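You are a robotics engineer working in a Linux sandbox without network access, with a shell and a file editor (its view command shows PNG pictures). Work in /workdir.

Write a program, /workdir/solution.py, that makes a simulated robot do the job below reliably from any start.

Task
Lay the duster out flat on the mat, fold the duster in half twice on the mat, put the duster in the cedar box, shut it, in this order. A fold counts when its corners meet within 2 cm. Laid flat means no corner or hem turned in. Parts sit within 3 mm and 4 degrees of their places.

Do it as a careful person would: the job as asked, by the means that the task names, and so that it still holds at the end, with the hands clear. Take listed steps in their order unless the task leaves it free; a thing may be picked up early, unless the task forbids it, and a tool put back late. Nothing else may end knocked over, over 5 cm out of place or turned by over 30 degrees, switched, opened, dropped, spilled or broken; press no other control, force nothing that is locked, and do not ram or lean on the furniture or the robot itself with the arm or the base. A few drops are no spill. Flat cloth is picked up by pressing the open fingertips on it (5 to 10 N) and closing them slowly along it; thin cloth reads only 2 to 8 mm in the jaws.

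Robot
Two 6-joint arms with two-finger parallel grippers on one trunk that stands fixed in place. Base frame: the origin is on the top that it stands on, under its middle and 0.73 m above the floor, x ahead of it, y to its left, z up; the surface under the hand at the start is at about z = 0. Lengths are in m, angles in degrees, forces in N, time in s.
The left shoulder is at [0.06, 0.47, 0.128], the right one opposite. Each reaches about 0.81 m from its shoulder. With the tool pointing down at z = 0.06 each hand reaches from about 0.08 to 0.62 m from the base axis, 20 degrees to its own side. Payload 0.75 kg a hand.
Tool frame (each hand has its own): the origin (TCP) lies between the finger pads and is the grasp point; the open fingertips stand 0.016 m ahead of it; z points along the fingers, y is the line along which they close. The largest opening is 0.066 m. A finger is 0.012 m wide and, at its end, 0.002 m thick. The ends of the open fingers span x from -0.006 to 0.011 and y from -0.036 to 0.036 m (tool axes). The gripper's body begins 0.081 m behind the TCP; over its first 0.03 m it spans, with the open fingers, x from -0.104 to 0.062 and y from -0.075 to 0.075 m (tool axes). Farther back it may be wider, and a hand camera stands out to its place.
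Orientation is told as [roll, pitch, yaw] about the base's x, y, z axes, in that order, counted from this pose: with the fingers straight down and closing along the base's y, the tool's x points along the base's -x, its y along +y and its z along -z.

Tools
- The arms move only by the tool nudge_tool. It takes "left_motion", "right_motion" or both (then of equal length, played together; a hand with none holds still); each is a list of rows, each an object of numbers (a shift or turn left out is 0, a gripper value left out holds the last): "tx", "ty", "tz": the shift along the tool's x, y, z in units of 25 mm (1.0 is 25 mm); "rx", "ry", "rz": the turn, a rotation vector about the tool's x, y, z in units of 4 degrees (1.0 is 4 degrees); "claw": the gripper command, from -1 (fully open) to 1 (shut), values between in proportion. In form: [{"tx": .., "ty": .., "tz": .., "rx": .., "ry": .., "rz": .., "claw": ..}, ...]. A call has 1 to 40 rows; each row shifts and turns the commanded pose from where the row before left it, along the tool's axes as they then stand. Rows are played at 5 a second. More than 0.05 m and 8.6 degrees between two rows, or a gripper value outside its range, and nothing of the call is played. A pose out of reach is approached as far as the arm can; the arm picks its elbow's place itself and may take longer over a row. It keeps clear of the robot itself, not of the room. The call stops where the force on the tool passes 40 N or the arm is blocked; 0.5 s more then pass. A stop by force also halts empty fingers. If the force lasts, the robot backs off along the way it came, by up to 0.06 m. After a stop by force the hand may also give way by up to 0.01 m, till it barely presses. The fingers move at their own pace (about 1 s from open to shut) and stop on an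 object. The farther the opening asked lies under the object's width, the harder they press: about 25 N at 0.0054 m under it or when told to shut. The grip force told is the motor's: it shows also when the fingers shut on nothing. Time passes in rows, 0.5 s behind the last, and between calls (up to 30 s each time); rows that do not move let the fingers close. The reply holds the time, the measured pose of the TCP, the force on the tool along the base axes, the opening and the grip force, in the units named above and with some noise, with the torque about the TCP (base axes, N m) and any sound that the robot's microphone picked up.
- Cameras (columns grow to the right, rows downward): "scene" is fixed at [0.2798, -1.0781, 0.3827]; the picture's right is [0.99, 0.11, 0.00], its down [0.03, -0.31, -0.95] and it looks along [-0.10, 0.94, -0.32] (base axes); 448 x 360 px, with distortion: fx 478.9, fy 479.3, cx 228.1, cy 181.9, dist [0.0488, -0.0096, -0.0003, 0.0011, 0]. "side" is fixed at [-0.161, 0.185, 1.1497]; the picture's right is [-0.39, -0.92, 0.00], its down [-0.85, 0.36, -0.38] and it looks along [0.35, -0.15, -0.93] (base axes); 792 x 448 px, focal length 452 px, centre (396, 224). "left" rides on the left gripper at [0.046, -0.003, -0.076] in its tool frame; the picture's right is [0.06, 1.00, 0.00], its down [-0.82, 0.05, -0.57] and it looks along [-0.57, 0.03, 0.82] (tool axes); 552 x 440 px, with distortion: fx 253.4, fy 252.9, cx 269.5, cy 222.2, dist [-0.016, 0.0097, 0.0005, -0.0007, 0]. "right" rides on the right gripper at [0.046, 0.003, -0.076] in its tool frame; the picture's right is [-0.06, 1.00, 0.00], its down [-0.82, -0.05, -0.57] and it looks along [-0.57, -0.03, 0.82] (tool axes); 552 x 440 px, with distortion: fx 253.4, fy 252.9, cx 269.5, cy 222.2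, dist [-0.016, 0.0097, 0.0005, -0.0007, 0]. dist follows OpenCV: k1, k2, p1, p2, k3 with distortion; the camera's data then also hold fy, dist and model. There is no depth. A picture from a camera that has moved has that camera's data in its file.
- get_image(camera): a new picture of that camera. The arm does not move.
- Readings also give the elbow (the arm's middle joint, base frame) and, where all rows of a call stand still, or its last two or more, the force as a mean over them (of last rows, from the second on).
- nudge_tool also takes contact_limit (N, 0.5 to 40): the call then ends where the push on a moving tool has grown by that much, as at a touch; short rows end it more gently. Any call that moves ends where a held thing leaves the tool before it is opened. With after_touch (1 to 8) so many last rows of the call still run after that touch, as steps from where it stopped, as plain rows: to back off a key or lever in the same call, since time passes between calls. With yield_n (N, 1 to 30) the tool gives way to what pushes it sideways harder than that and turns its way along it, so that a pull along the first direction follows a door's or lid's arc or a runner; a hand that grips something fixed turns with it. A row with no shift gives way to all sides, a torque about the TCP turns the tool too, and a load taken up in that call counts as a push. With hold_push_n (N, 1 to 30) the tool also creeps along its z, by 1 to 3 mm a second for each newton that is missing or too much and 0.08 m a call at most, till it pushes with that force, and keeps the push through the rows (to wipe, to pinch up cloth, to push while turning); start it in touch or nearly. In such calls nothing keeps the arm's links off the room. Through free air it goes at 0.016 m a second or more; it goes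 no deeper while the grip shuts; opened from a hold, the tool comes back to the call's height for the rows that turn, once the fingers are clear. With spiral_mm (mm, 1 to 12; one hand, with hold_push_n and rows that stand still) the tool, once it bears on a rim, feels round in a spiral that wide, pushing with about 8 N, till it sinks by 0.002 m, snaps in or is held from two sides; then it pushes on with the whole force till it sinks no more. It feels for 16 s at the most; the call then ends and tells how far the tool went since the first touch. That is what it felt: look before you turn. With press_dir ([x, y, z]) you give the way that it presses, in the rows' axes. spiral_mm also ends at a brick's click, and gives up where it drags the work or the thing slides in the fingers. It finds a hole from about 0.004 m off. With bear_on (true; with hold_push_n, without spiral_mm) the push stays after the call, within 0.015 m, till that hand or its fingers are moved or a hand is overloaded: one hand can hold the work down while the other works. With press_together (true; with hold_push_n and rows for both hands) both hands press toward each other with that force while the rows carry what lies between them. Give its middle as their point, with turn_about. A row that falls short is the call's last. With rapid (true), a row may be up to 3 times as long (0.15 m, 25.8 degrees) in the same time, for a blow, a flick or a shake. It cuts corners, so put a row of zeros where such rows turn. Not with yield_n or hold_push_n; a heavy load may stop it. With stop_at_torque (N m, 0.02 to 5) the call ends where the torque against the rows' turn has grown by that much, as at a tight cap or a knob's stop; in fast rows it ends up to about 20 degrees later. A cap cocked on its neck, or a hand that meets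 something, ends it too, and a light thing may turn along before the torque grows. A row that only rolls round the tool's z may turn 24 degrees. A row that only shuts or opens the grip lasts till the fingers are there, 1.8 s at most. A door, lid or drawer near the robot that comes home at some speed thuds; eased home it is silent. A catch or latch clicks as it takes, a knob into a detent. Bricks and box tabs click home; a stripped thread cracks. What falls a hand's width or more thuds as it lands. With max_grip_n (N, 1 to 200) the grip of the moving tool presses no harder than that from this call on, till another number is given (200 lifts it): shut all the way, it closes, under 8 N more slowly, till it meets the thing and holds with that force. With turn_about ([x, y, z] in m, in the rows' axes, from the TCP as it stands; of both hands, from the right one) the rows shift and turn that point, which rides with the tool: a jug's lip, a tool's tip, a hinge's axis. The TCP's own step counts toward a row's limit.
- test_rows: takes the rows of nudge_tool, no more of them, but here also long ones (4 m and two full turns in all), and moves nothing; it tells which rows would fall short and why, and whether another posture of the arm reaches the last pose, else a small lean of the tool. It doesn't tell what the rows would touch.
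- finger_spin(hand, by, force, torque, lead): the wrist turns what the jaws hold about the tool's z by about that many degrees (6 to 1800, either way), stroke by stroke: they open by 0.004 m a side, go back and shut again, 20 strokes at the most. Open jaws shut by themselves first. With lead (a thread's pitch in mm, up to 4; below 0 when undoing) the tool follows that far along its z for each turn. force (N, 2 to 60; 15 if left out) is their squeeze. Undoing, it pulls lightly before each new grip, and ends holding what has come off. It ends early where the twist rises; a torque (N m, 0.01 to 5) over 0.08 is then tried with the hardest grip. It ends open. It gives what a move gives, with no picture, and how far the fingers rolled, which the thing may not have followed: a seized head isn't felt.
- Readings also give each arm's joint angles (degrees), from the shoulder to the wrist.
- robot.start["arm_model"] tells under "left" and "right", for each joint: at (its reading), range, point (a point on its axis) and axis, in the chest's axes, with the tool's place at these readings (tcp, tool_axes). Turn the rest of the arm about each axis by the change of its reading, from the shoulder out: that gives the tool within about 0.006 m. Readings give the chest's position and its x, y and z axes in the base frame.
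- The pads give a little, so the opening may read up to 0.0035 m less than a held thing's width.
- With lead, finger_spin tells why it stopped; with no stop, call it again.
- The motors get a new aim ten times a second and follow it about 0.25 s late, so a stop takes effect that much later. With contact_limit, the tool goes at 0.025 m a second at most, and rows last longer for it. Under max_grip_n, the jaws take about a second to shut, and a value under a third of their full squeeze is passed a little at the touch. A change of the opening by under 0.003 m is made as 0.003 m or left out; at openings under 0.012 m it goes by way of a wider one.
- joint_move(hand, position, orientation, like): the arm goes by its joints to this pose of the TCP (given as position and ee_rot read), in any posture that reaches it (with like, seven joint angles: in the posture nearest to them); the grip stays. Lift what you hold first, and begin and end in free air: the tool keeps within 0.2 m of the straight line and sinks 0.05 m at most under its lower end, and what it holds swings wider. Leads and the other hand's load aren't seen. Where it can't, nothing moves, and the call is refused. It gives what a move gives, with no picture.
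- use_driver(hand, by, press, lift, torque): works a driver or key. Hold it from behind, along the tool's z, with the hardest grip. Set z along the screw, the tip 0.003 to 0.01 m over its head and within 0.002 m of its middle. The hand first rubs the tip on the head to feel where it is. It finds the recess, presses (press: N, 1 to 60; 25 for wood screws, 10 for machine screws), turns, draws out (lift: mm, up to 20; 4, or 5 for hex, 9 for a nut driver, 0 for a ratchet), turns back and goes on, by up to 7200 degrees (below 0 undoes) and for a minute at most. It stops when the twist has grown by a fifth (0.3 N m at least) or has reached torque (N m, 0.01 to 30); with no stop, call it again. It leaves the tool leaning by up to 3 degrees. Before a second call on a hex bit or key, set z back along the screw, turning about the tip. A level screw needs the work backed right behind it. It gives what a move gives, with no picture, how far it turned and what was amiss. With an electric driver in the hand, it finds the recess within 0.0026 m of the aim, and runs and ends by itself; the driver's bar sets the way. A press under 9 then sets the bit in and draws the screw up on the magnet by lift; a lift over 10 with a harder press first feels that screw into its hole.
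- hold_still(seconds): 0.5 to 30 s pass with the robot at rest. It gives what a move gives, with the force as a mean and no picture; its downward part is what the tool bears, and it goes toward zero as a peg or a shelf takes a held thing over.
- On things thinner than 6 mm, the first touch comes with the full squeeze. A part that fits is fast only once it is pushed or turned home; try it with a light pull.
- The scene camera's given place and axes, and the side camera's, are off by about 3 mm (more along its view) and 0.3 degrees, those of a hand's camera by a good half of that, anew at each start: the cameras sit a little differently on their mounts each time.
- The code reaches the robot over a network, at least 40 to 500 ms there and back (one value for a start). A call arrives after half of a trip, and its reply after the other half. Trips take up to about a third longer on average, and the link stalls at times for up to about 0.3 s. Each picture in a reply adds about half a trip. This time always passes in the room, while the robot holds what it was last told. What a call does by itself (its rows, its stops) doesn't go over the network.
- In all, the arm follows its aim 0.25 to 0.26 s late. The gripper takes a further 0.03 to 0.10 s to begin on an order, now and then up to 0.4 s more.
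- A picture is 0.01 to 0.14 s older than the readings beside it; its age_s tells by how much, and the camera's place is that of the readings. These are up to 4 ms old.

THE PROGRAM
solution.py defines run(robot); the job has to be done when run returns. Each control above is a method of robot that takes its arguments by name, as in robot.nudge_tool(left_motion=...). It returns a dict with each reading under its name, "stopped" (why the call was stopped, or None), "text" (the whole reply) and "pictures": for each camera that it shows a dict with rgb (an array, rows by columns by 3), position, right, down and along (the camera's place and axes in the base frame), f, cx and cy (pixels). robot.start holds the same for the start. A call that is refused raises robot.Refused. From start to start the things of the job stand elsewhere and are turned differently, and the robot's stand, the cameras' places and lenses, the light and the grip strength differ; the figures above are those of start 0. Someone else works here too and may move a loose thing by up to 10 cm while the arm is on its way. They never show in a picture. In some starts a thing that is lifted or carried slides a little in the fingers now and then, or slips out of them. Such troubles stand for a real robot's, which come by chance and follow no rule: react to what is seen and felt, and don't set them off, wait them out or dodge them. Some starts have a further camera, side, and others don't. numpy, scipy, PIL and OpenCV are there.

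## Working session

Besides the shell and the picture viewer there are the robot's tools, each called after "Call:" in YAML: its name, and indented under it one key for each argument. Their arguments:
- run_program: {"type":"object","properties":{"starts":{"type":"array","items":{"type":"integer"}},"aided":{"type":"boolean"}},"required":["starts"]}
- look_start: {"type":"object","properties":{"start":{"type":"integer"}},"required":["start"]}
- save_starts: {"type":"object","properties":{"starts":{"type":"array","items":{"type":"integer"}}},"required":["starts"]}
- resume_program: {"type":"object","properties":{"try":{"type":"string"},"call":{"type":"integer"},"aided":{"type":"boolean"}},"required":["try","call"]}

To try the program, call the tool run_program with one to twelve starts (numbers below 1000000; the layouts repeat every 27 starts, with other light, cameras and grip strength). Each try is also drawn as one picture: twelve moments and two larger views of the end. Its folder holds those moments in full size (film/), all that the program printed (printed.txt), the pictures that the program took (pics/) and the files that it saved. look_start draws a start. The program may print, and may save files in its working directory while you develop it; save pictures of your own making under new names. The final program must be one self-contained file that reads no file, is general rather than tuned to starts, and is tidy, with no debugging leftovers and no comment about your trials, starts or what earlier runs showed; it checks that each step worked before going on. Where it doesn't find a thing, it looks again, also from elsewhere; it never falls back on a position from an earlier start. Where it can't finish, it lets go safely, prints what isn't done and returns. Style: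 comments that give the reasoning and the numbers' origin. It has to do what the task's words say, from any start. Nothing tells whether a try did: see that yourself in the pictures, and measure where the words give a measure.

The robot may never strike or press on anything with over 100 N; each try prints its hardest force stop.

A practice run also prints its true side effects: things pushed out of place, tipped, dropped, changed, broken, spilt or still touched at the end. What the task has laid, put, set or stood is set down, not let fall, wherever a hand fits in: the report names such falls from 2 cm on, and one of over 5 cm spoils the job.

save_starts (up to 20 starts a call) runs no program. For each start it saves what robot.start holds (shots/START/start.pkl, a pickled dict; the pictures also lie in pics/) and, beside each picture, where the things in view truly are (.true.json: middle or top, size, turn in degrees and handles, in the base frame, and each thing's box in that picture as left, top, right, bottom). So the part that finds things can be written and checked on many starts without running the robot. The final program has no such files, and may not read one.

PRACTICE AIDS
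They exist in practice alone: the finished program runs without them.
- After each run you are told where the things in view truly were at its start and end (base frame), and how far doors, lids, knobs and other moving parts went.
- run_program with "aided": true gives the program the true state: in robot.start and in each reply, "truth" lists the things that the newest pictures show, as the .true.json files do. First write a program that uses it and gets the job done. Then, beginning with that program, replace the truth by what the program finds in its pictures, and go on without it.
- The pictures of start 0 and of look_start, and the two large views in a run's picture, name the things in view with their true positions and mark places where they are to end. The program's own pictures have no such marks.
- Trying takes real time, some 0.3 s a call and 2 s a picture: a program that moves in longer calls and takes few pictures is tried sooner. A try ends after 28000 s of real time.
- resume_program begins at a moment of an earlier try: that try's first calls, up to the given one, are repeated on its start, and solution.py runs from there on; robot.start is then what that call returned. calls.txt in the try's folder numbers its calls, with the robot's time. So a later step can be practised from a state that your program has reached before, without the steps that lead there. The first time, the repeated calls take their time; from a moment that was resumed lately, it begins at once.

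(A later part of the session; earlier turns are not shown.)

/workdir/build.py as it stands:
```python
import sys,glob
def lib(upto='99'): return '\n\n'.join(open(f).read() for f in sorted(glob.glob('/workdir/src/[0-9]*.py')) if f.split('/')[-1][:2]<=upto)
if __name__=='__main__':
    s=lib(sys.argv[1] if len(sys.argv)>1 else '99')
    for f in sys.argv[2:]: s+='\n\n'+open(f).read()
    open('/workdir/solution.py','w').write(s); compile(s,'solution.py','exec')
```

```bash
cd /workdir; for d in runs/042_start*; do echo $d; grep -E '^[A-Z]|stopped|short|sound|File|Error' $d/log.txt | cut -c1-170; done
```

```text
runs/042_start1
BOX [0.2897 0.205 ] 0.11356995229313327
LID [0.0649 0.2049] 0.14037174227495797
AT [0.0013 0.0001 0.0029] [3.4 5.4 6.3]
SHUT [-0.0031 -0.0004  0.0028] 0.027 [ 1.37 -0.1   7.79] lid [0.06, 0.204, 0.027] -90.0 0 [0.011, 0.043] box [0.288, 0.204]
UP [0.0672 0.2112 0.0782] [-0.4 -0.1 -9.5] lid [0.063, 0.21, 0.083] -90.0 1 [0.064, 0.103] box [0.288, 0.204]
HOVER [0.0004 0.     0.0167] [ 1.2 -0.9 -9. ] lid [0.286, 0.204, 0.087] -90.0 1 [0.069, 0.104] box [0.288, 0.204]
DOWN [ 0.002  -0.0019  0.0165] [ 5.17 -5.98 -2.17] lid [0.287, 0.202, 0.087] -90.0 1 [0.069, 0.105] box [0.288, 0.204]
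DOWN [ 0.0029 -0.0029  0.016 ] [ 5.31 -5.87  0.17] lid [0.288, 0.201, 0.086] -90.0 1 [0.067, 0.106] box [0.288, 0.204]
DOWN [ 0.0024 -0.0021  0.0141] [ 4.43 -5.26  0.77] lid [0.288, 0.202, 0.084] -90.0 2 [0.065, 0.104] box [0.288, 0.204]
DOWN [ 0.0019 -0.0017  0.0114] [ 3.6  -3.35  1.1 ] lid [0.287, 0.202, 0.081] -90.0 2 [0.062, 0.101] box [0.288, 0.204]
DOWN [ 0.0023 -0.0021  0.01  ] [ 2.24 -1.88  2.28] lid [0.288, 0.202, 0.08] -90.0 2 [0.06, 0.101] box [0.288, 0.204]
DOWN [ 0.0025 -0.0025  0.0085] [ 0.94 -0.93  3.4 ] lid [0.288, 0.202, 0.078] -90.0 2 [0.058, 0.099] box [0.288, 0.204]
END (array([0.2898, 0.2058]), np.float64(0.05018754058671249)) [0.2897 0.205 ] lid [0.288, 0.205, 0.069] -90.0 0 [0.053, 0.085] box [0.288, 0.204]
runs/042_start2
BOX [0.2922 0.2049] -0.21176351716034958
LID [0.0672 0.2044] -0.18649944408726782
AT [0.0004 0.0017 0.0024] [-0.3  6.1 -2.7]
SHUT [0.0002 0.0012 0.0026] 0.027 [ 0.04  4.32 -0.18] lid [0.064, 0.204, 0.027] -90.0 0 [0.011, 0.043] box [0.288, 0.204]
UP [0.0692 0.2098 0.0807] [ 0.2 -1.7 -8.8] lid [0.065, 0.209, 0.086] -90.0 1 [0.067, 0.105] box [0.288, 0.204]
HOVER [ 0.0003 -0.0004  0.0181] [-2.1  2.7 -1.6] lid [0.29, 0.204, 0.089] -90.0 1 [0.073, 0.106] box [0.288, 0.204]
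DOWN [ 0.002  -0.0013  0.0159] [ 0.44 -0.74  3.1 ] lid [0.292, 0.203, 0.087] -90.0 1 [0.069, 0.105] box [0.288, 0.204]
DOWN [ 0.0028 -0.0023  0.0123] [-0.12 -0.27  2.92] lid [0.293, 0.202, 0.084] -90.0 1 [0.066, 0.102] box [0.288, 0.204]
DOWN [ 0.0024 -0.0017  0.01  ] [ 0.18 -0.3   3.07] lid [0.292, 0.202, 0.081] -90.0 1 [0.063, 0.1] box [0.288, 0.204]
DOWN [ 0.0026 -0.0022  0.0064] [ 0.65 -0.24  3.31] lid [0.293, 0.202, 0.078] -90.0 1 [0.06, 0.096] box [0.288, 0.204]
DOWN [ 0.0026 -0.0019  0.0043] [ 0.54 -0.19  2.85] lid [0.292, 0.202, 0.076] -90.0 1 [0.058, 0.094] box [0.288, 0.204]
DOWN [ 0.0028 -0.0023  0.0027] [-0.18  0.31  8.29] lid [0.293, 0.202, 0.074] -90.0 1 [0.057, 0.091] box [0.288, 0.204]
END (array([0.2968, 0.2039]), np.float64(-0.5917687260821722)) [0.2937 0.2049] lid [0.292, 0.203, 0.072] -90.0 2 [0.053, 0.091] box [0.288, 0.204]
runs/042_start3
BOX [0.2821 0.2071] 0.5982621538929678
LID [0.0522 0.2361] -8.762632649490925
AT [-0.0017  0.0017  0.0016] [-0.5  3.5 -4.3]
SHUT [-0.0012  0.0011  0.0018] 0.0268 [ 0.37 -1.47 -0.96] lid [0.056, 0.234, 0.027] 171.0 0 [0.011, 0.043] box [0.288, 0.204]
UP [0.0551 0.2427 0.0812] [-0.5 -0.9 -9.5] lid [0.059, 0.241, 0.086] 171.0 2 [0.067, 0.106] box [0.288, 0.204]
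HOVER [ 0.0003 -0.0005  0.0174] [-2.8  4.2 -7. ] lid [0.287, 0.205, 0.087] -180.0 0 [0.07, 0.104] box [0.288, 0.204]
DOWN [ 0.0023 -0.0029  0.0173] [ 1.53 -1.7   1.6 ] lid [0.289, 0.202, 0.087] -180.0 1 [0.068, 0.105] box [0.288, 0.204]
DOWN [ 0.0034 -0.0037  0.0166] [ 1.   -0.64  3.19] lid [0.289, 0.201, 0.086] -180.0 1 [0.067, 0.105] box [0.288, 0.204]
DOWN [ 0.0029 -0.0037  0.0131] [ 1.2  -1.22  3.38] lid [0.289, 0.202, 0.083] -180.0 1 [0.064, 0.102] box [0.288, 0.204]
DOWN [ 0.0029 -0.0035  0.0104] [ 1.6  -1.36  3.38] lid [0.289, 0.202, 0.08] -180.0 1 [0.061, 0.099] box [0.288, 0.204]
DOWN [ 0.0027 -0.0039  0.0073] [ 1.33 -1.4   3.76] lid [0.289, 0.201, 0.077] -180.0 1 [0.058, 0.096] box [0.288, 0.204]
DOWN [ 0.003  -0.0033  0.0052] [ 1.02 -1.13  4.11] lid [0.289, 0.202, 0.075] 180.0 1 [0.055, 0.094] box [0.288, 0.204]
END (array([0.2823, 0.2077]), np.float64(1.01372126111211)) [0.2821 0.2096] lid [0.288, 0.204, 0.069] -180.0 0 [0.053, 0.085] box [0.288, 0.204]
runs/042_start4
BOX [0.2951 0.204 ] -0.40820490762997963
LID [0.0705 0.2031] -0.447380486308937
AT [ 0.0017 -0.0002  0.0033] [ 3.7 -0.6 11.7]
SHUT [-0.0017 -0.0005  0.0033] 0.0272 [ 1.12 -2.5  11.41] lid [0.063, 0.204, 0.027] -90.0 0 [0.011, 0.043] box [0.288, 0.204]
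UP [0.0733 0.2087 0.0802] [-0.1 -0.5 -9.8] lid [0.064, 0.209, 0.086] -90.0 1 [0.066, 0.105] box [0.288, 0.204]
HOVER [ 0.0007 -0.0002  0.0181] [-6.3  6.3 -3.1] lid [0.288, 0.204, 0.091] -90.0 1 [0.073, 0.109] box [0.288, 0.204]
DOWN [ 0.003  -0.0028  0.0155] [-1.35  2.17  0.97] lid [0.29, 0.202, 0.088] -90.0 2 [0.069, 0.108] box [0.288, 0.204]
DOWN [ 0.0039 -0.0036  0.014 ] [ 1.17 -0.8   3.44] lid [0.291, 0.201, 0.087] -90.0 2 [0.067, 0.107] box [0.288, 0.204]
DOWN [ 0.0038 -0.0036  0.0105] [ 0.99 -1.03  3.08] lid [0.291, 0.201, 0.083] -90.0 2 [0.064, 0.103] box [0.288, 0.204]
DOWN [ 0.004  -0.004   0.0081] [ 1.39 -1.46  3.35] lid [0.291, 0.2, 0.081] -90.0 2 [0.061, 0.101] box [0.288, 0.204]
DOWN [ 0.0041 -0.0046  0.0057] [ 1.04 -1.28  3.42] lid [0.291, 0.2, 0.079] -90.0 2 [0.059, 0.099] box [0.288, 0.204]
DOWN [ 0.0042 -0.0045  0.0026] [ 0.98 -1.59  4.17] lid [0.291, 0.2, 0.076] -90.0 1 [0.057, 0.094] box [0.288, 0.204]
END (array([0.2987, 0.1999]), np.float64(-0.638472573877138)) [0.2951 0.204 ] lid [0.291, 0.2, 0.075] -90.0 0 [0.059, 0.091] box [0.288, 0.204]
runs/042_start5
BOX [0.2891 0.202 ] -0.3435818336480452
LID [0.0643 0.2025] -0.31739531846356783
AT [-0.0001  0.      0.0021] [-0.3 -3.   3.4]
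SHUT [-0.0001  0.0002  0.0021] 0.0 [-0.03 -4.07  2.47] lid [0.064, 0.174, 0.027] -90.0 0 [0.011, 0.043] box [0.288, 0.204]
UP [0.0663 0.2078 0.0813] [ 0.2 -1.2 -7. ] lid [0.064, 0.174, 0.027] -90.0 0 [0.011, 0.043] box [0.288, 0.204]
HOVER [ 0.0014 -0.0003  0.0177] [-3.6  4.8 -1.4] lid [0.064, 0.174, 0.027] -90.0 0 [0.011, 0.043] box [0.288, 0.204]
DOWN [ 0.0026 -0.0018  0.0154] [ 0.94 -0.95  4.6 ] lid [0.064, 0.174, 0.027] -90.0 0 [0.011, 0.043] box [0.288, 0.204]
DOWN [ 0.0034 -0.0026  0.0127] [ 0.89 -0.57  4.66] lid [0.064, 0.174, 0.027] -90.0 0 [0.011, 0.043] box [0.288, 0.204]
DOWN [ 0.0034 -0.0028  0.0103] [ 0.71 -0.87  4.68] lid [0.064, 0.174, 0.027] -90.0 0 [0.011, 0.043] box [0.288, 0.204]
DOWN [ 0.0033 -0.0024  0.0069] [ 1.3  -0.99  4.77] lid [0.064, 0.174, 0.027] -90.0 0 [0.011, 0.043] box [0.288, 0.204]
DOWN [ 0.0036 -0.0026  0.0041] [ 0.9  -0.72  4.79] lid [0.064, 0.174, 0.027] -90.0 0 [0.011, 0.043] box [0.288, 0.204]
DOWN [ 0.0034 -0.0027  0.0016] [ 1.01 -1.04  4.74] lid [0.064, 0.174, 0.027] -90.0 0 [0.011, 0.043] box [0.288, 0.204]
END None [0.2926 0.202 ] lid [0.064, 0.174, 0.027] -90.0 0 [0.011, 0.043] box [0.288, 0.204]
runs/042_start6
BOX [0.2868 0.2098] 0.7443750304462
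LID [0.0621 0.2071] 0.7230856683962372
AT [-0.0005  0.0012  0.0015] [-0.6 -0.8 -0.8]
SHUT [-0.0005  0.0015  0.0015] 0.027 [0.32 0.12 0.  ] lid [0.063, 0.204, 0.027] -90.0 0 [0.011, 0.043] box [0.288, 0.204]
UP [0.0647 0.2129 0.0799] [-0.2 -1.2 -9.4] lid [0.066, 0.21, 0.085] -90.0 1 [0.066, 0.104] box [0.288, 0.204]
HOVER [ 0.0011 -0.0011  0.0185] [-3.4  4.6 -2.2] lid [0.289, 0.203, 0.079] -96.0 1 [0.061, 0.096] box [0.288, 0.204]
DOWN [ 0.0025 -0.0029  0.0164] [ 0.42 -1.6   4.25] lid [0.291, 0.201, 0.077] -96.0 1 [0.059, 0.095] box [0.288, 0.204]
DOWN [ 0.0028 -0.003   0.0148] [ 0.84 -1.03  8.12] lid [0.291, 0.201, 0.075] -96.0 0 [0.059, 0.091] box [0.288, 0.204]
DOWN [ 0.0031 -0.0033  0.0147] [ 0.43 -0.84 15.32] lid [0.291, 0.201, 0.075] -96.0 0 [0.059, 0.091] box [0.288, 0.204]
DOWN [ 0.0032 -0.004   0.0129] [ 0.45 -1.07 17.4 ] lid [0.291, 0.201, 0.075] -96.0 0 [0.059, 0.091] box [0.288, 0.204]
DOWN [ 0.0034 -0.0046  0.0118] [-2.47  1.93 18.7 ] lid [0.291, 0.201, 0.075] -96.0 0 [0.059, 0.091] box [0.288, 0.204]
DOWN [ 0.0041 -0.0053  0.0093] [-1.78  0.54 19.57] lid [0.291, 0.201, 0.075] -96.0 0 [0.059, 0.091] box [0.288, 0.204]
END (array([0.2902, 0.2062]), np.float64(-4.927842119200115)) [0.2868 0.2098] lid [0.291, 0.201, 0.075] -96.0 0 [0.059, 0.091] box [0.288, 0.204]
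```

```bash
cd /workdir && ls && wc -l src/*.py devh.py exp.py build.py && cat src/10_base.py src/20_arm.py
```

```text
__pycache__
build.py
cal.py
calfit.py
crop.py
dev.py
devh.py
exp.py
lag.py
last.sh
mont.py
off.py
old_devh.py
outv.py
pics
prof.sh
rep.sh
runs
shots
show.sh
solution.py
src
start0
t1.py
tmp
topv.py
   93 src/10_base.py
  221 src/20_arm.py
   85 src/30_view.py
  173 src/40_mat.py
  111 src/50_cloth.py
  121 src/55_box.py
  134 src/60_hands.py
  117 src/70_flat.py
   90 devh.py
   23 exp.py
    6 build.py
 1174 total
import cv2
import numpy as np
from scipy import ndimage
from scipy.optimize import least_squares

# ---------------------------------------------------------------- geometry

UP = np.array([0.0, 0.0, 1.0])
FINGERS_DOWN = np.diag([-1.0, 1.0, -1.0])   # the tool's axes at roll = pitch = yaw = 0
TIP_AHEAD = 0.016                           # fingertips ahead of the TCP
FULL_OPENING = 0.066


class Trouble(Exception):
    """A step cannot be carried out as planned."""


def vec(*parts):
    return np.hstack(parts).astype(float)


def norm(v):
    return float(np.linalg.norm(v))


def unit(v):
    return np.asarray(v, float) / max(norm(v), 1e-12)


def heading(degrees):
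    return vec(np.cos(np.radians(degrees)), np.sin(np.radians(degrees)))


def bearing(v):
    return float(np.degrees(np.arctan2(v[1], v[0])))


def across(v):
    """The level vector a quarter turn to the left of v."""
    return vec(-v[1], v[0])


def wrap(angle, period=360.0):
    return (angle + period / 2) % period - period / 2


def rotation(rotvec):
    return cv2.Rodrigues(np.asarray(rotvec, float))[0]


def rotvec_of(R):
    axis = 0.5 * vec(R[2, 1] - R[1, 2], R[0, 2] - R[2, 0], R[1, 0] - R[0, 1])
    cosine = (np.trace(R) - 1) / 2
    if cosine < -0.99:
        return cv2.Rodrigues(np.ascontiguousarray(R))[0].ravel()
    return unit(axis) * np.arctan2(norm(axis), cosine)


def spin(axis, degrees):
    return rotation(np.eye(3)["xyz".index(axis)] * np.radians(degrees))


def pose_of(position, R):
    T = np.eye(4)
    T[:3, :3], T[:3, 3] = R, position
    return T


def inverse(T):
    return pose_of(-T[:3, :3].T @ T[:3, 3], T[:3, :3].T)


def shifted(T, by):
    return pose_of(T[:3, 3] + by, T[:3, :3])


def between(A, B, share):
    turn = rotvec_of(A[:3, :3].T @ B[:3, :3])
    return pose_of(A[:3, 3] + share * (B[:3, 3] - A[:3, 3]), A[:3, :3] @ rotation(share * turn))


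def attitude(yaw, lean=0.0):
    """Fingers down, closing across the yaw, leaning toward the yaw: both tips stay level."""
    return spin("z", yaw) @ spin("y", -lean) @ FINGERS_DOWN


def tip_pose(point, R):
    """The TCP's pose that puts the fingertips at this point."""
    return pose_of(point - TIP_AHEAD * R[:, 2], R)


def tip_of(T):
    return T[:3, 3] + TIP_AHEAD * T[:3, 2]
# ---------------------------------------------------------------- the arms

# Spread of an arm's errors: six joint offsets (rad), then the shift of its foot, the shift of
# its camera on the mount (m) and the camera's turn (rad).  The sizes are those of the data sheet:
# some millimetres and 2 to 6 degrees at the tool, mostly from the light wrist joints.
ERROR_SPREAD = vec(np.radians([0.5, 0.5, 0.5, 2.5, 2.5, 3.5]), [0.006] * 3, [0.002] * 3,
                   np.radians([0.2] * 3))


class Arm:
    """One arm: its readings, its kinematics and its calibration.

    Poses are true ones, in the frame that the mat's grid fixes, unless they are called 'read'.
    """

    def __init__(self, name, start):
        model = start["arm_model"][name]
        chest = pose_of(start["chest position"], np.array(start["chest axes"]).T)
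        self.name = name
        self.joints = [i for i, axis in enumerate(model["axis"]) if any(axis)]
        self.axes = [unit(chest[:3, :3] @ model["axis"][i]) for i in self.joints]
        self.points = [(chest @ vec(model["point"][i], 1))[:3] for i in self.joints]
        self.rest_angles = np.radians(model["at"])[self.joints]
        self.limits = np.radians(model["range"])[self.joints]
        left, _, right = np.linalg.svd(np.array(model["tool_axes"]).T)
        self.rest_pose = chest @ pose_of(model["tcp"], left @ right)
        self.shoulder = self.points[1]
        self.errors = np.zeros(len(ERROR_SPREAD))
        self.update(start)
        self.forget_command()

    def update(self, reply):
        roll, pitch, yaw = reply[self.name + "_ee_rot"]
        R = spin("z", yaw) @ spin("y", pitch) @ spin("x", roll) @ FINGERS_DOWN
        self.read_pose = pose_of(reply[self.name + "_position"], R)
        self.angles = np.radians(reply[self.name + "_joint angles"])[self.joints]
        self.width = reply[self.name + "_width"]
        self.force = vec(reply.get(self.name + "_mean force", reply[self.name + "_ft_force"]))

    def forget_command(self):
        """After a stop or a regulated push the robot goes on from where the tool is."""
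        self.command, self.command_angles = self.read_pose, self.angles

    def chain(self, angles):
        """The tool's pose at these joint angles, and the Jacobian there."""
        T, axes, points = np.eye(4), [], []
        for axis, point, change in zip(self.axes, self.points, angles - self.rest_angles):
            axes.append(T[:3, :3] @ axis)
            points.append(T[:3, :3] @ point + T[:3, 3])
            R = rotation(axis * change)
            T = T @ pose_of(point - R @ point, R)
        T = T @ self.rest_pose
        return T, np.hstack([np.cross(axes, T[:3, 3] - points), axes]).T

    def correction(self, angles, errors=None):
        """What turns a read pose at these joint readings into the true one."""
        errors = self.errors if errors is None else errors
        true = shifted(self.chain(angles + errors[:6])[0], errors[6:9])
        return true @ inverse(self.chain(angles)[0])

    def camera_pose(self, angles, told, errors=None):
        errors = self.errors if errors is None else errors
        return self.correction(angles, errors) @ told @ pose_of(errors[9:12], rotation(errors[12:]))

    @property
    def pose(self):
        return self.correction(self.angles) @ self.read_pose

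    @property
    def aim(self):
        return self.correction(self.command_angles) @ self.command

    @property
    def tip(self):
        return tip_of(self.pose)

    def solve(self, pose, near=None, margin=2.0):
        """Joint readings that truly give this pose, or None if it is out of reach."""
        goal = shifted(pose, -self.errors[6:9])
        if near is None:
            near = self.posture_toward(pose)
        angles = near + self.errors[:6]
        for _ in range(40):
            T, J = self.chain(angles)
            miss = vec(goal[:3, 3] - T[:3, 3], rotvec_of(goal[:3, :3] @ T[:3, :3].T))
            if norm(miss) < 2e-5:
                angles = angles - self.errors[:6]
                room = np.minimum(angles - self.limits[:, 0], self.limits[:, 1] - angles)
                # A nearly straight elbow can neither feel nor hold a height.
                bent = angles[2] > np.radians(15 + margin)
                return angles if bent and room.min() > np.radians(margin) else None
            step = np.linalg.solve(J.T @ J + 1e-6 * np.eye(6), J.T @ miss)
            angles = angles + step * min(1.0, 0.4 / np.abs(step).max())
        return None

    def posture_toward(self, pose):
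        """An elbow-up posture that faces this pose, as a first guess for solve."""
        facing = bearing(pose[:3, 3] - self.shoulder)
        roll = wrap(bearing(pose[:3, 1]) - 90 - facing)
        sense = np.sign(self.axes[0][2])
        return np.radians([sense * facing, 15, 90, 0, 75, -sense * roll])

    def reaches(self, pose, margin=6.0):
        return self.solve(pose, margin=margin) is not None

    def toward(self, point, R):
        """The fingertips at this point, leaning outward from R as far as the reach calls for."""
        axis = -vec(across(unit((point - self.shoulder)[:2])), 0)
        for lean in range(0, 58, 3):
            pose = tip_pose(point, rotation(axis * np.radians(lean)) @ R)
            if self.reaches(pose):
                return pose
        raise Trouble(f"the {self.name} arm does not reach {np.round(point, 3)}")

    def rows(self, track):
        """Rows for a list of (pose, opening), and the command that they leave."""
        rows, command, angles = [], self.command, self.command_angles
        for pose, opening in track:
            if pose is not None:
                angles = self.solve(pose, angles, margin=0.5)
                if angles is None:
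                    raise Trouble(f"the {self.name} arm does not reach {np.round(pose[:3, 3], 3)}")
            goal = command if pose is None else inverse(self.correction(angles)) @ pose
            step = inverse(command) @ goal
            amounts = vec(step[:3, 3] / 0.025, np.degrees(rotvec_of(step[:3, :3])) / 4)
            rows.append(dict(zip(("tx", "ty", "tz", "rx", "ry", "rz"), amounts.round(5).tolist())))
            if opening is not None:
                rows[-1]["claw"] = float(np.clip(1 - 2 * opening / FULL_OPENING, -1, 1))
            command = goal
        return rows, command, angles


class Rig:
    """Both arms and the cameras."""

    ROWS_PER_SECOND = 5
    MOST_ROWS = 40

    def __init__(self, robot):
        self.robot = robot
        self.left, self.right = Arm("left", robot.start), Arm("right", robot.start)
        self.arms = (self.left, self.right)

    def other(self, arm):
        return self.left if arm is self.right else self.right

    def take(self, reply):
        for arm in self.arms:
            arm.update(reply)
        return reply

    def play(self, tracks, **options):
        """Plays {arm: [(pose or None, opening or None), ...]}; tells why it stopped, or None."""
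        count = max(len(track) for track in tracks.values())
        tracks = {arm: track + [(None, None)] * (count - len(track)) for arm, track in tracks.items()}
        if count > self.MOST_ROWS:
            for arm, track in tracks.items():
                arm.rows(track)             # nothing moves unless all of it is within reach
        for first in range(0, count, self.MOST_ROWS):
            plans = {arm: arm.rows(track[first:first + self.MOST_ROWS]) for arm, track in tracks.items()}
            motions = {arm.name + "_motion": plan[0] for arm, plan in plans.items()}
            reply = self.take(self.robot.nudge_tool(**motions, **options))
            stopped = reply["stopped"] or ("out of reach" if "out of reach" in reply["text"] else None)
            for arm, (_, command, angles) in plans.items():
                arm.command, arm.command_angles = command, angles
                if stopped or "hold_push_n" in options:
                    arm.forget_command()
            if stopped:
                return stopped
        return None

    def move(self, ways, speed=0.18, opening=None, **options):
        """Moves {arm: pose or list of poses} in step along straight lines, easing in and out."""
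        ways = {arm: [arm.aim] + (way if isinstance(way, list) else [way]) for arm, way in ways.items()}
        times = [0.0]
        for leg in range(len(next(iter(ways.values()))) - 1):
            steps = [inverse(way[leg]) @ way[leg + 1] for way in ways.values()]
            # 38 degrees a second stays under the 8.6 degrees that a row may turn.
            times.append(times[-1] + max(1e-4, *(max(norm(step[:3, 3]) / speed,
                         np.degrees(norm(rotvec_of(step[:3, :3]))) / 38) for step in steps)))
        count = int(np.ceil(times[-1] * self.ROWS_PER_SECOND + 1.5))
        pace = np.minimum(1, np.minimum(np.arange(count) + 1, count - np.arange(count)) / 2)
        moments = np.cumsum(pace) / pace.sum() * times[-1]
        places = np.interp(moments, times, np.arange(len(times)))
        legs = np.minimum(places.astype(int), len(times) - 2)
        tracks = {arm: [(between(way[leg], way[leg + 1], place - leg), opening)
                        for leg, place in zip(legs, places)] for arm, way in ways.items()}
        return self.play(tracks, **options)

    def follow(self, stages, **options):
        """Moves through a list of {arm: pose}."""
        return self.move({arm: [stage[arm] for stage in stages] for arm in stages[0]}, **options)

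    def allows(self, stages):
        """Whether the arms get through a list of {arm: pose} without meeting the robot itself."""
        try:
            motions = {arm.name + "_motion": arm.rows([(stage[arm], None) for stage in stages])[0]
                       for arm in stages[0]}
            text = self.robot.test_rows(**motions)["text"]
        except (Trouble, self.robot.Refused):
            return False
        return "short" not in text

    def settle(self, goals, within=0.0015, tries=3):
        """Friction leaves the soft joints short of their aim: aims past it by what is missing."""
        for _ in range(tries):
            misses = {arm: (goal[:3, 3] - arm.pose[:3, 3], goal[:3, :3] @ arm.pose[:3, :3].T)
                      for arm, goal in goals.items()}
            tracks = {arm: [(pose_of(arm.aim[:3, 3] + shift, turn @ arm.aim[:3, :3]), None), (None, None)]
                      for arm, (shift, turn) in misses.items()
                      if max(norm(shift), 0.2 * norm(rotvec_of(turn))) > within}
            if not tracks:
                return
            self.play(tracks)

    def jaws(self, arms, opening, rows=2, **options):
        return self.play({arm: [(None, opening)] * rows for arm in arms}, **options)

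    def look(self, arm):
        picture = self.robot.get_image(camera=arm.name)["pictures"][arm.name]
        return View(picture, arm)
```

```bash
cd /workdir && cat src/30_view.py src/40_mat.py
```

```text
# ---------------------------------------------------------------- pictures

def sample(image, pixels):
    """The image's values at an array of (column, row) places; NaN outside of it."""
    flat = pixels.reshape(-1, 2).astype(np.float32)
    count = len(flat)
    flat = np.vstack([flat, np.zeros((-count % 1000, 2), np.float32)]).reshape(-1, 1000, 2)
    values = cv2.remap(image, flat, None, cv2.INTER_LINEAR, borderValue=(np.nan,) * 3)
    return values.reshape(-1, *image.shape[2:])[:count].reshape(pixels.shape[:-1] + image.shape[2:])


def disc(radius):
    return cv2.getStructuringElement(cv2.MORPH_ELLIPSE, (2 * radius + 1,) * 2)


def grow(mask, radius):
    return cv2.dilate(mask.astype(np.uint8), disc(radius)) > 0


def shrink(mask, radius):
    return ~grow(~mask, radius)


def blur(image, sigma):
    return cv2.GaussianBlur(image.astype(np.float32), (0, 0), sigma)


class View:
    """A picture with its camera's true pose."""

    def __init__(self, picture, arm=None):
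        self.rgb = blur(picture["rgb"], 0.7)
        self.focal = vec(picture["f"], picture.get("fy", picture["f"]))
        self.middle = vec(picture["cx"], picture["cy"])
        self.distortion = vec(picture.get("dist", np.zeros(5)))
        left, _, right = np.linalg.svd(np.array([picture[k] for k in ("right", "down", "along")]).T)
        self.told = self.pose = pose_of(picture["position"], left @ right)
        self.arm = arm
        if arm is not None:
            self.angles, self.tool = arm.angles, arm.pose
            self.pose = arm.camera_pose(self.angles, self.told)

    def project(self, points, pose=None):
        pose = self.pose if pose is None else pose
        q = (points - pose[:3, 3]) @ pose[:3, :3]
        x, y = (q[..., i] / np.maximum(q[..., 2], 1e-3) for i in (0, 1))
        r2 = np.minimum(x * x + y * y, 3.0)     # the lens model holds within the picture only
        k1, k2, p1, p2, k3 = self.distortion
        k = 1 + r2 * (k1 + r2 * (k2 + r2 * k3))
        bent = np.stack([x * k + 2 * p1 * x * y + p2 * (r2 + 2 * x * x),
                         y * k + 2 * p2 * x * y + p1 * (r2 + 2 * y * y)], -1)
        pixels = np.clip(bent * self.focal + self.middle, -1e4, 1e4)
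        return np.where(q[..., 2:] > 1e-3, pixels, -1e4)

    def rays(self, pixels):
        """Directions in the camera's own axes."""
        K = np.array([[self.focal[0], 0, self.middle[0]], [0, self.focal[1], self.middle[1]], [0, 0, 1]])
        flat = cv2.undistortPoints(np.asarray(pixels, float).reshape(-1, 1, 2), K, self.distortion)
        return np.c_[flat.reshape(-1, 2), np.ones(len(flat))]

    def on_level(self, pixels, height=0.0):
        return hit_level(self.pose, self.rays(pixels), height)


def hit_level(pose, rays, height=0.0):
    """Where a camera's rays meet the level at this height."""
    rays = rays @ pose[:3, :3].T
    return pose[:3, 3] + rays * ((height - pose[2, 3]) / np.minimum(rays[:, 2:], -1e-3))


class Chart:
    """A square map of the bench seen from above: rows run along x and columns along y."""

    def __init__(self, middle, size, cell):
        self.cell = cell
        self.origin = np.asarray(middle[:2], float) - size / 2
        steps = np.arange(round(size / cell) + 1) * cell
        self.places = self.origin + np.stack(np.meshgrid(steps, steps, indexing="ij"), -1)

    def draw(self, view, image, height=0.0, pose=None):
        points = np.dstack([self.places, np.full(self.places.shape[:2], height)])
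        return sample(image.astype(np.float32), view.project(points, pose))

    def at(self, layer, places):
        return sample(layer.astype(np.float32), ((places - self.origin) / self.cell)[..., ::-1])
# ---------------------------------------------------------------- the mat as a yardstick

# The cutting mat is 0.40 m square, with light lines every 40 mm and a dark rim 8 mm wide.
MAT_SIZE = 0.40
MAT_LINES = np.arange(-4, 5) * 0.04
MAT_RIM = MAT_SIZE / 2 - 0.004


def mat_marks():
    """Points on the lines, clear of their crossings: place, normal, and +1 if light, -1 if dark."""
    along = vec(np.add.outer(MAT_LINES[:-1], [0.012, 0.028]).ravel(), -0.172, 0.172)
    marks = [(np.roll([offset, spot], axis), np.roll([1, 0], axis), 1 if abs(offset) < MAT_RIM else -1)
             for axis in (0, 1) for offset in vec(MAT_LINES, -MAT_RIM, MAT_RIM) for spot in along]
    places, normals, signs = (np.array(column, float) for column in zip(*marks))
    return np.pad(places, ((0, 0), (0, 1))), np.pad(normals, ((0, 0), (0, 1))), signs


def grey_shades(view):
    """Log brightness, without the black fingers and the warm-coloured cloth and wood."""
    rgb = blur(view.rgb, 1.2)
    brightest = rgb.max(2)
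    black = brightest < 0.27 * np.percentile(brightest, 80)
    warm = rgb[..., 0] - rgb[..., 2] > 0.35 * brightest
    return np.where(grow(black | warm, 1), np.nan, np.log(view.rgb.mean(2) + 4)).astype(np.float32)


def grid_attitude(view, shades):
    """The camera's true attitude and the grid's yaw, from lines that must cross at right angles."""
    lines = cv2.createLineSegmentDetector(scale=1.0, quant=0.7).detect(view.rgb.mean(2).astype(np.uint8))[0]
    if lines is None:
        return None
    ends = lines.reshape(-1, 2, 2)
    lengths = np.linalg.norm(ends[:, 0] - ends[:, 1], axis=1)
    clear = np.where(grow(np.isnan(shades), 3), np.nan, 0).astype(np.float32)
    steep = (view.rays(ends.mean(1)) @ view.pose[:3, :3].T)[:, 2] < -0.5
    keep = (lengths > 10) & np.isfinite(sample(clear, ends.mean(1))) & steep
    if keep.sum() < 20:
        return None
    planes = np.cross(view.rays(ends[keep, 0]), view.rays(ends[keep, 1])) @ view.pose[:3, :3].T
    best = (0.0, None, None)
    for tilt in np.radians(np.mgrid[-10:10.1:0.5, -10:10.1:0.5].reshape(2, -1).T):
        turn = rotation(vec(tilt, 0))
        level = planes @ turn.T
        fourfold = np.exp(4j * np.arctan2(level[:, 1], level[:, 0]))
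        mean = np.sum(lengths[keep] * fourfold)
        for width in (0.4, 0.1):
            agree = lengths[keep] / (1 + (np.angle(fourfold / mean) / width) ** 2)
            mean = np.sum(agree * fourfold)
        if agree.sum() > best[0]:
            best = (agree.sum(), turn @ view.pose[:3, :3], np.degrees(np.angle(mean)) / 4)
    return best[1:]


def rough_mat_fit(view, shades, mat=None):
    """The camera's pose over the mat to some millimetres, by sliding the grid over a top view."""
    found = grid_attitude(view, shades)
    if found is None:
        return None
    R, yaw = found
    if mat is not None:
        yaw = bearing(mat[:3, 0]) + wrap(yaw - bearing(mat[:3, 0]), 90)
    # The hand is turned about its fingertips, which the readings place well.
    tcp = view.arm.pose[:3, 3]
    camera = pose_of(tcp + R @ view.pose[:3, :3].T @ (view.pose[:3, 3] - tcp), R)
    camera = pose_of(np.zeros(3), spin("z", -yaw)) @ camera
    chart = Chart(camera[:3, 3], 1.3, 0.002)
    top = chart.draw(view, shades, pose=camera)
    places, normals, signs = mat_marks()
    score = 0
    for axis in (0, 1):
        for sign, reach, most in ((1, 3, 0.08), (-1, 4, 0.3)):
            ridge = np.minimum(*(sign * (top - np.roll(top, by, axis)) for by in (reach, -reach)))
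            ridge = blur(np.clip(np.nan_to_num(ridge), 0, most), 2.0)
            comb = np.zeros((201, 201), np.float32)
            cells = np.round(places[(normals[:, axis] > 0) & (signs == sign), :2] / chart.cell).astype(int)
            comb[tuple(cells.T + 100)] = 1
            score = score + cv2.filter2D(ridge - blur(ridge, 10), -1, comb, borderType=cv2.BORDER_CONSTANT)
    if mat is not None:
        expected = spin("z", -yaw)[:2, :2] @ mat[:2, 3]
        score = np.where(np.linalg.norm(chart.places - expected, axis=2) < 0.07, score, -1)
    middle = chart.places[np.unravel_index(np.argmax(score), score.shape)]
    return shifted(camera, -vec(middle, 0))


def fine_mat_fit(view, shades, camera, reaches=(0.012, 0.008, 0.004, 0.003)):
    """Fits the camera's pose over the mat to the lines; gives it and its covariance, or None."""
    places, normals, signs = mat_marks()
    beside = np.where(signs > 0, 0.005, 0.008)[:, None, None] * normals[:, None]
    for reach in reaches:
        offsets = np.arange(-reach, reach + 1e-6, 0.0005)
        probes = places[:, None] + normals[:, None] * offsets[:, None]
        on, before, behind = (sample(shades, view.project(probes + k * beside, camera)) for k in (0, -1, 1))
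        ridge = np.minimum((on - before) * signs[:, None], (on - behind) * signs[:, None])
        whole = np.isfinite(ridge).all(1)
        ridge = cv2.GaussianBlur(np.nan_to_num(ridge), (5, 1), 0)
        peak, height = ridge.argmax(1), ridge.max(1)
        seen = whole & (height > np.where(signs > 0, 0.03, 0.12)) & (peak > 0) & (peak < len(offsets) - 1)
        if min(np.sum(seen & (normals[:, axis] > 0)) for axis in (0, 1)) < 15:
            return None
        near_peak = np.abs(np.arange(len(offsets)) - peak[:, None]) < 8
        weights = (np.clip(ridge - 0.6 * height[:, None], 0, None) * near_peak)[seen]
        found = places[seen] + normals[seen] * (weights @ offsets / weights.sum(1))[:, None]
        rays = view.rays(view.project(found, camera))
        # 0.4 pixels, as they fall on the mat.
        distance = np.linalg.norm(places[seen] - camera[:3, 3], axis=1)
        spread = 0.4 * distance ** 2 / camera[2, 3] / view.focal[0] + 0.0002

        def misses(change):
            hits = hit_level(camera @ pose_of(change[:3], rotation(change[3:])), rays)
            return ((hits - places[seen]) * normals[seen]).sum(1) / spread

        fit = least_squares(misses, np.zeros(6), loss="soft_l1")
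        camera = camera @ pose_of(fit.x[:3], rotation(fit.x[3:]))
    # A grid that is one line off loses a rim; a bad fit leaves most marks off their lines.
    rim_shown = whole & (signs < 0)
    if np.median(np.abs(fit.fun)) > 0.4 or np.sum(seen & (signs < 0)) < max(8, 0.6 * rim_shown.sum()):
        return None
    return camera, np.linalg.inv(fit.jac.T @ fit.jac)


class Calibration:
    """Finds the mat and the arms' errors together, from the hand cameras' views of its grid."""

    def __init__(self, rig):
        self.rig = rig
        self.mat = None
        self.sights = []

    def count(self, arm):
        return sum(view.arm is arm for view, _, _ in self.sights)

    def add(self, view):
        shades = grey_shades(view)
        fit = None
        if self.count(view.arm) >= 3:
            fit = fine_mat_fit(view, shades, inverse(self.mat) @ view.pose)
        if fit is None:
            camera = rough_mat_fit(view, shades, self.mat)
            fit = camera is not None and fine_mat_fit(view, shades, camera)
        if not fit:
            return False
        camera, covariance = fit
        if self.mat is None:
            rough = view.pose @ inverse(camera)
            self.mat = pose_of(vec(rough[:2, 3], 0), spin("z", bearing(rough[:3, 0])))
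        # Play in the gears adds about 0.4 mm and 0.07 degrees that no fixed offset explains.
        covariance = covariance + np.diag(vec([0.0004] * 3, np.radians([0.07] * 3)) ** 2)
        self.sights.append((view, camera, np.linalg.cholesky(np.linalg.inv(covariance)).T))
        self.solve()
        view.pose = view.arm.camera_pose(view.angles, view.told)
        return True

    def solve(self):
        arms = self.rig.arms

        def unpack(x):
            errors = dict(zip(arms, x[3:].reshape(2, -1) * ERROR_SPREAD))
            return pose_of(vec(x[:2] * 0.01, 0), spin("z", x[2])), errors

        def misses(x):
            mat, errors = unpack(x)
            parts = [x[3:]]
            for view, camera, weight in self.sights:
                miss = inverse(mat @ camera) @ view.arm.camera_pose(view.angles, view.told, errors[view.arm])
                parts.append(weight @ vec(miss[:3, 3], rotvec_of(miss[:3, :3])))
            return np.concatenate(parts)

        guess = vec(self.mat[:2, 3] / 0.01, bearing(self.mat[:3, 0]), *(arm.errors / ERROR_SPREAD for arm in arms))
        fit = least_squares(misses, guess, loss="soft_l1", f_scale=2.5, max_nfev=8)
        self.mat, errors = unpack(fit.x)
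        for arm in arms:
            arm.errors = errors[arm]
        self.misses = np.abs(fit.fun[len(guess) - 3:]).reshape(-1, 6).max(1)
```

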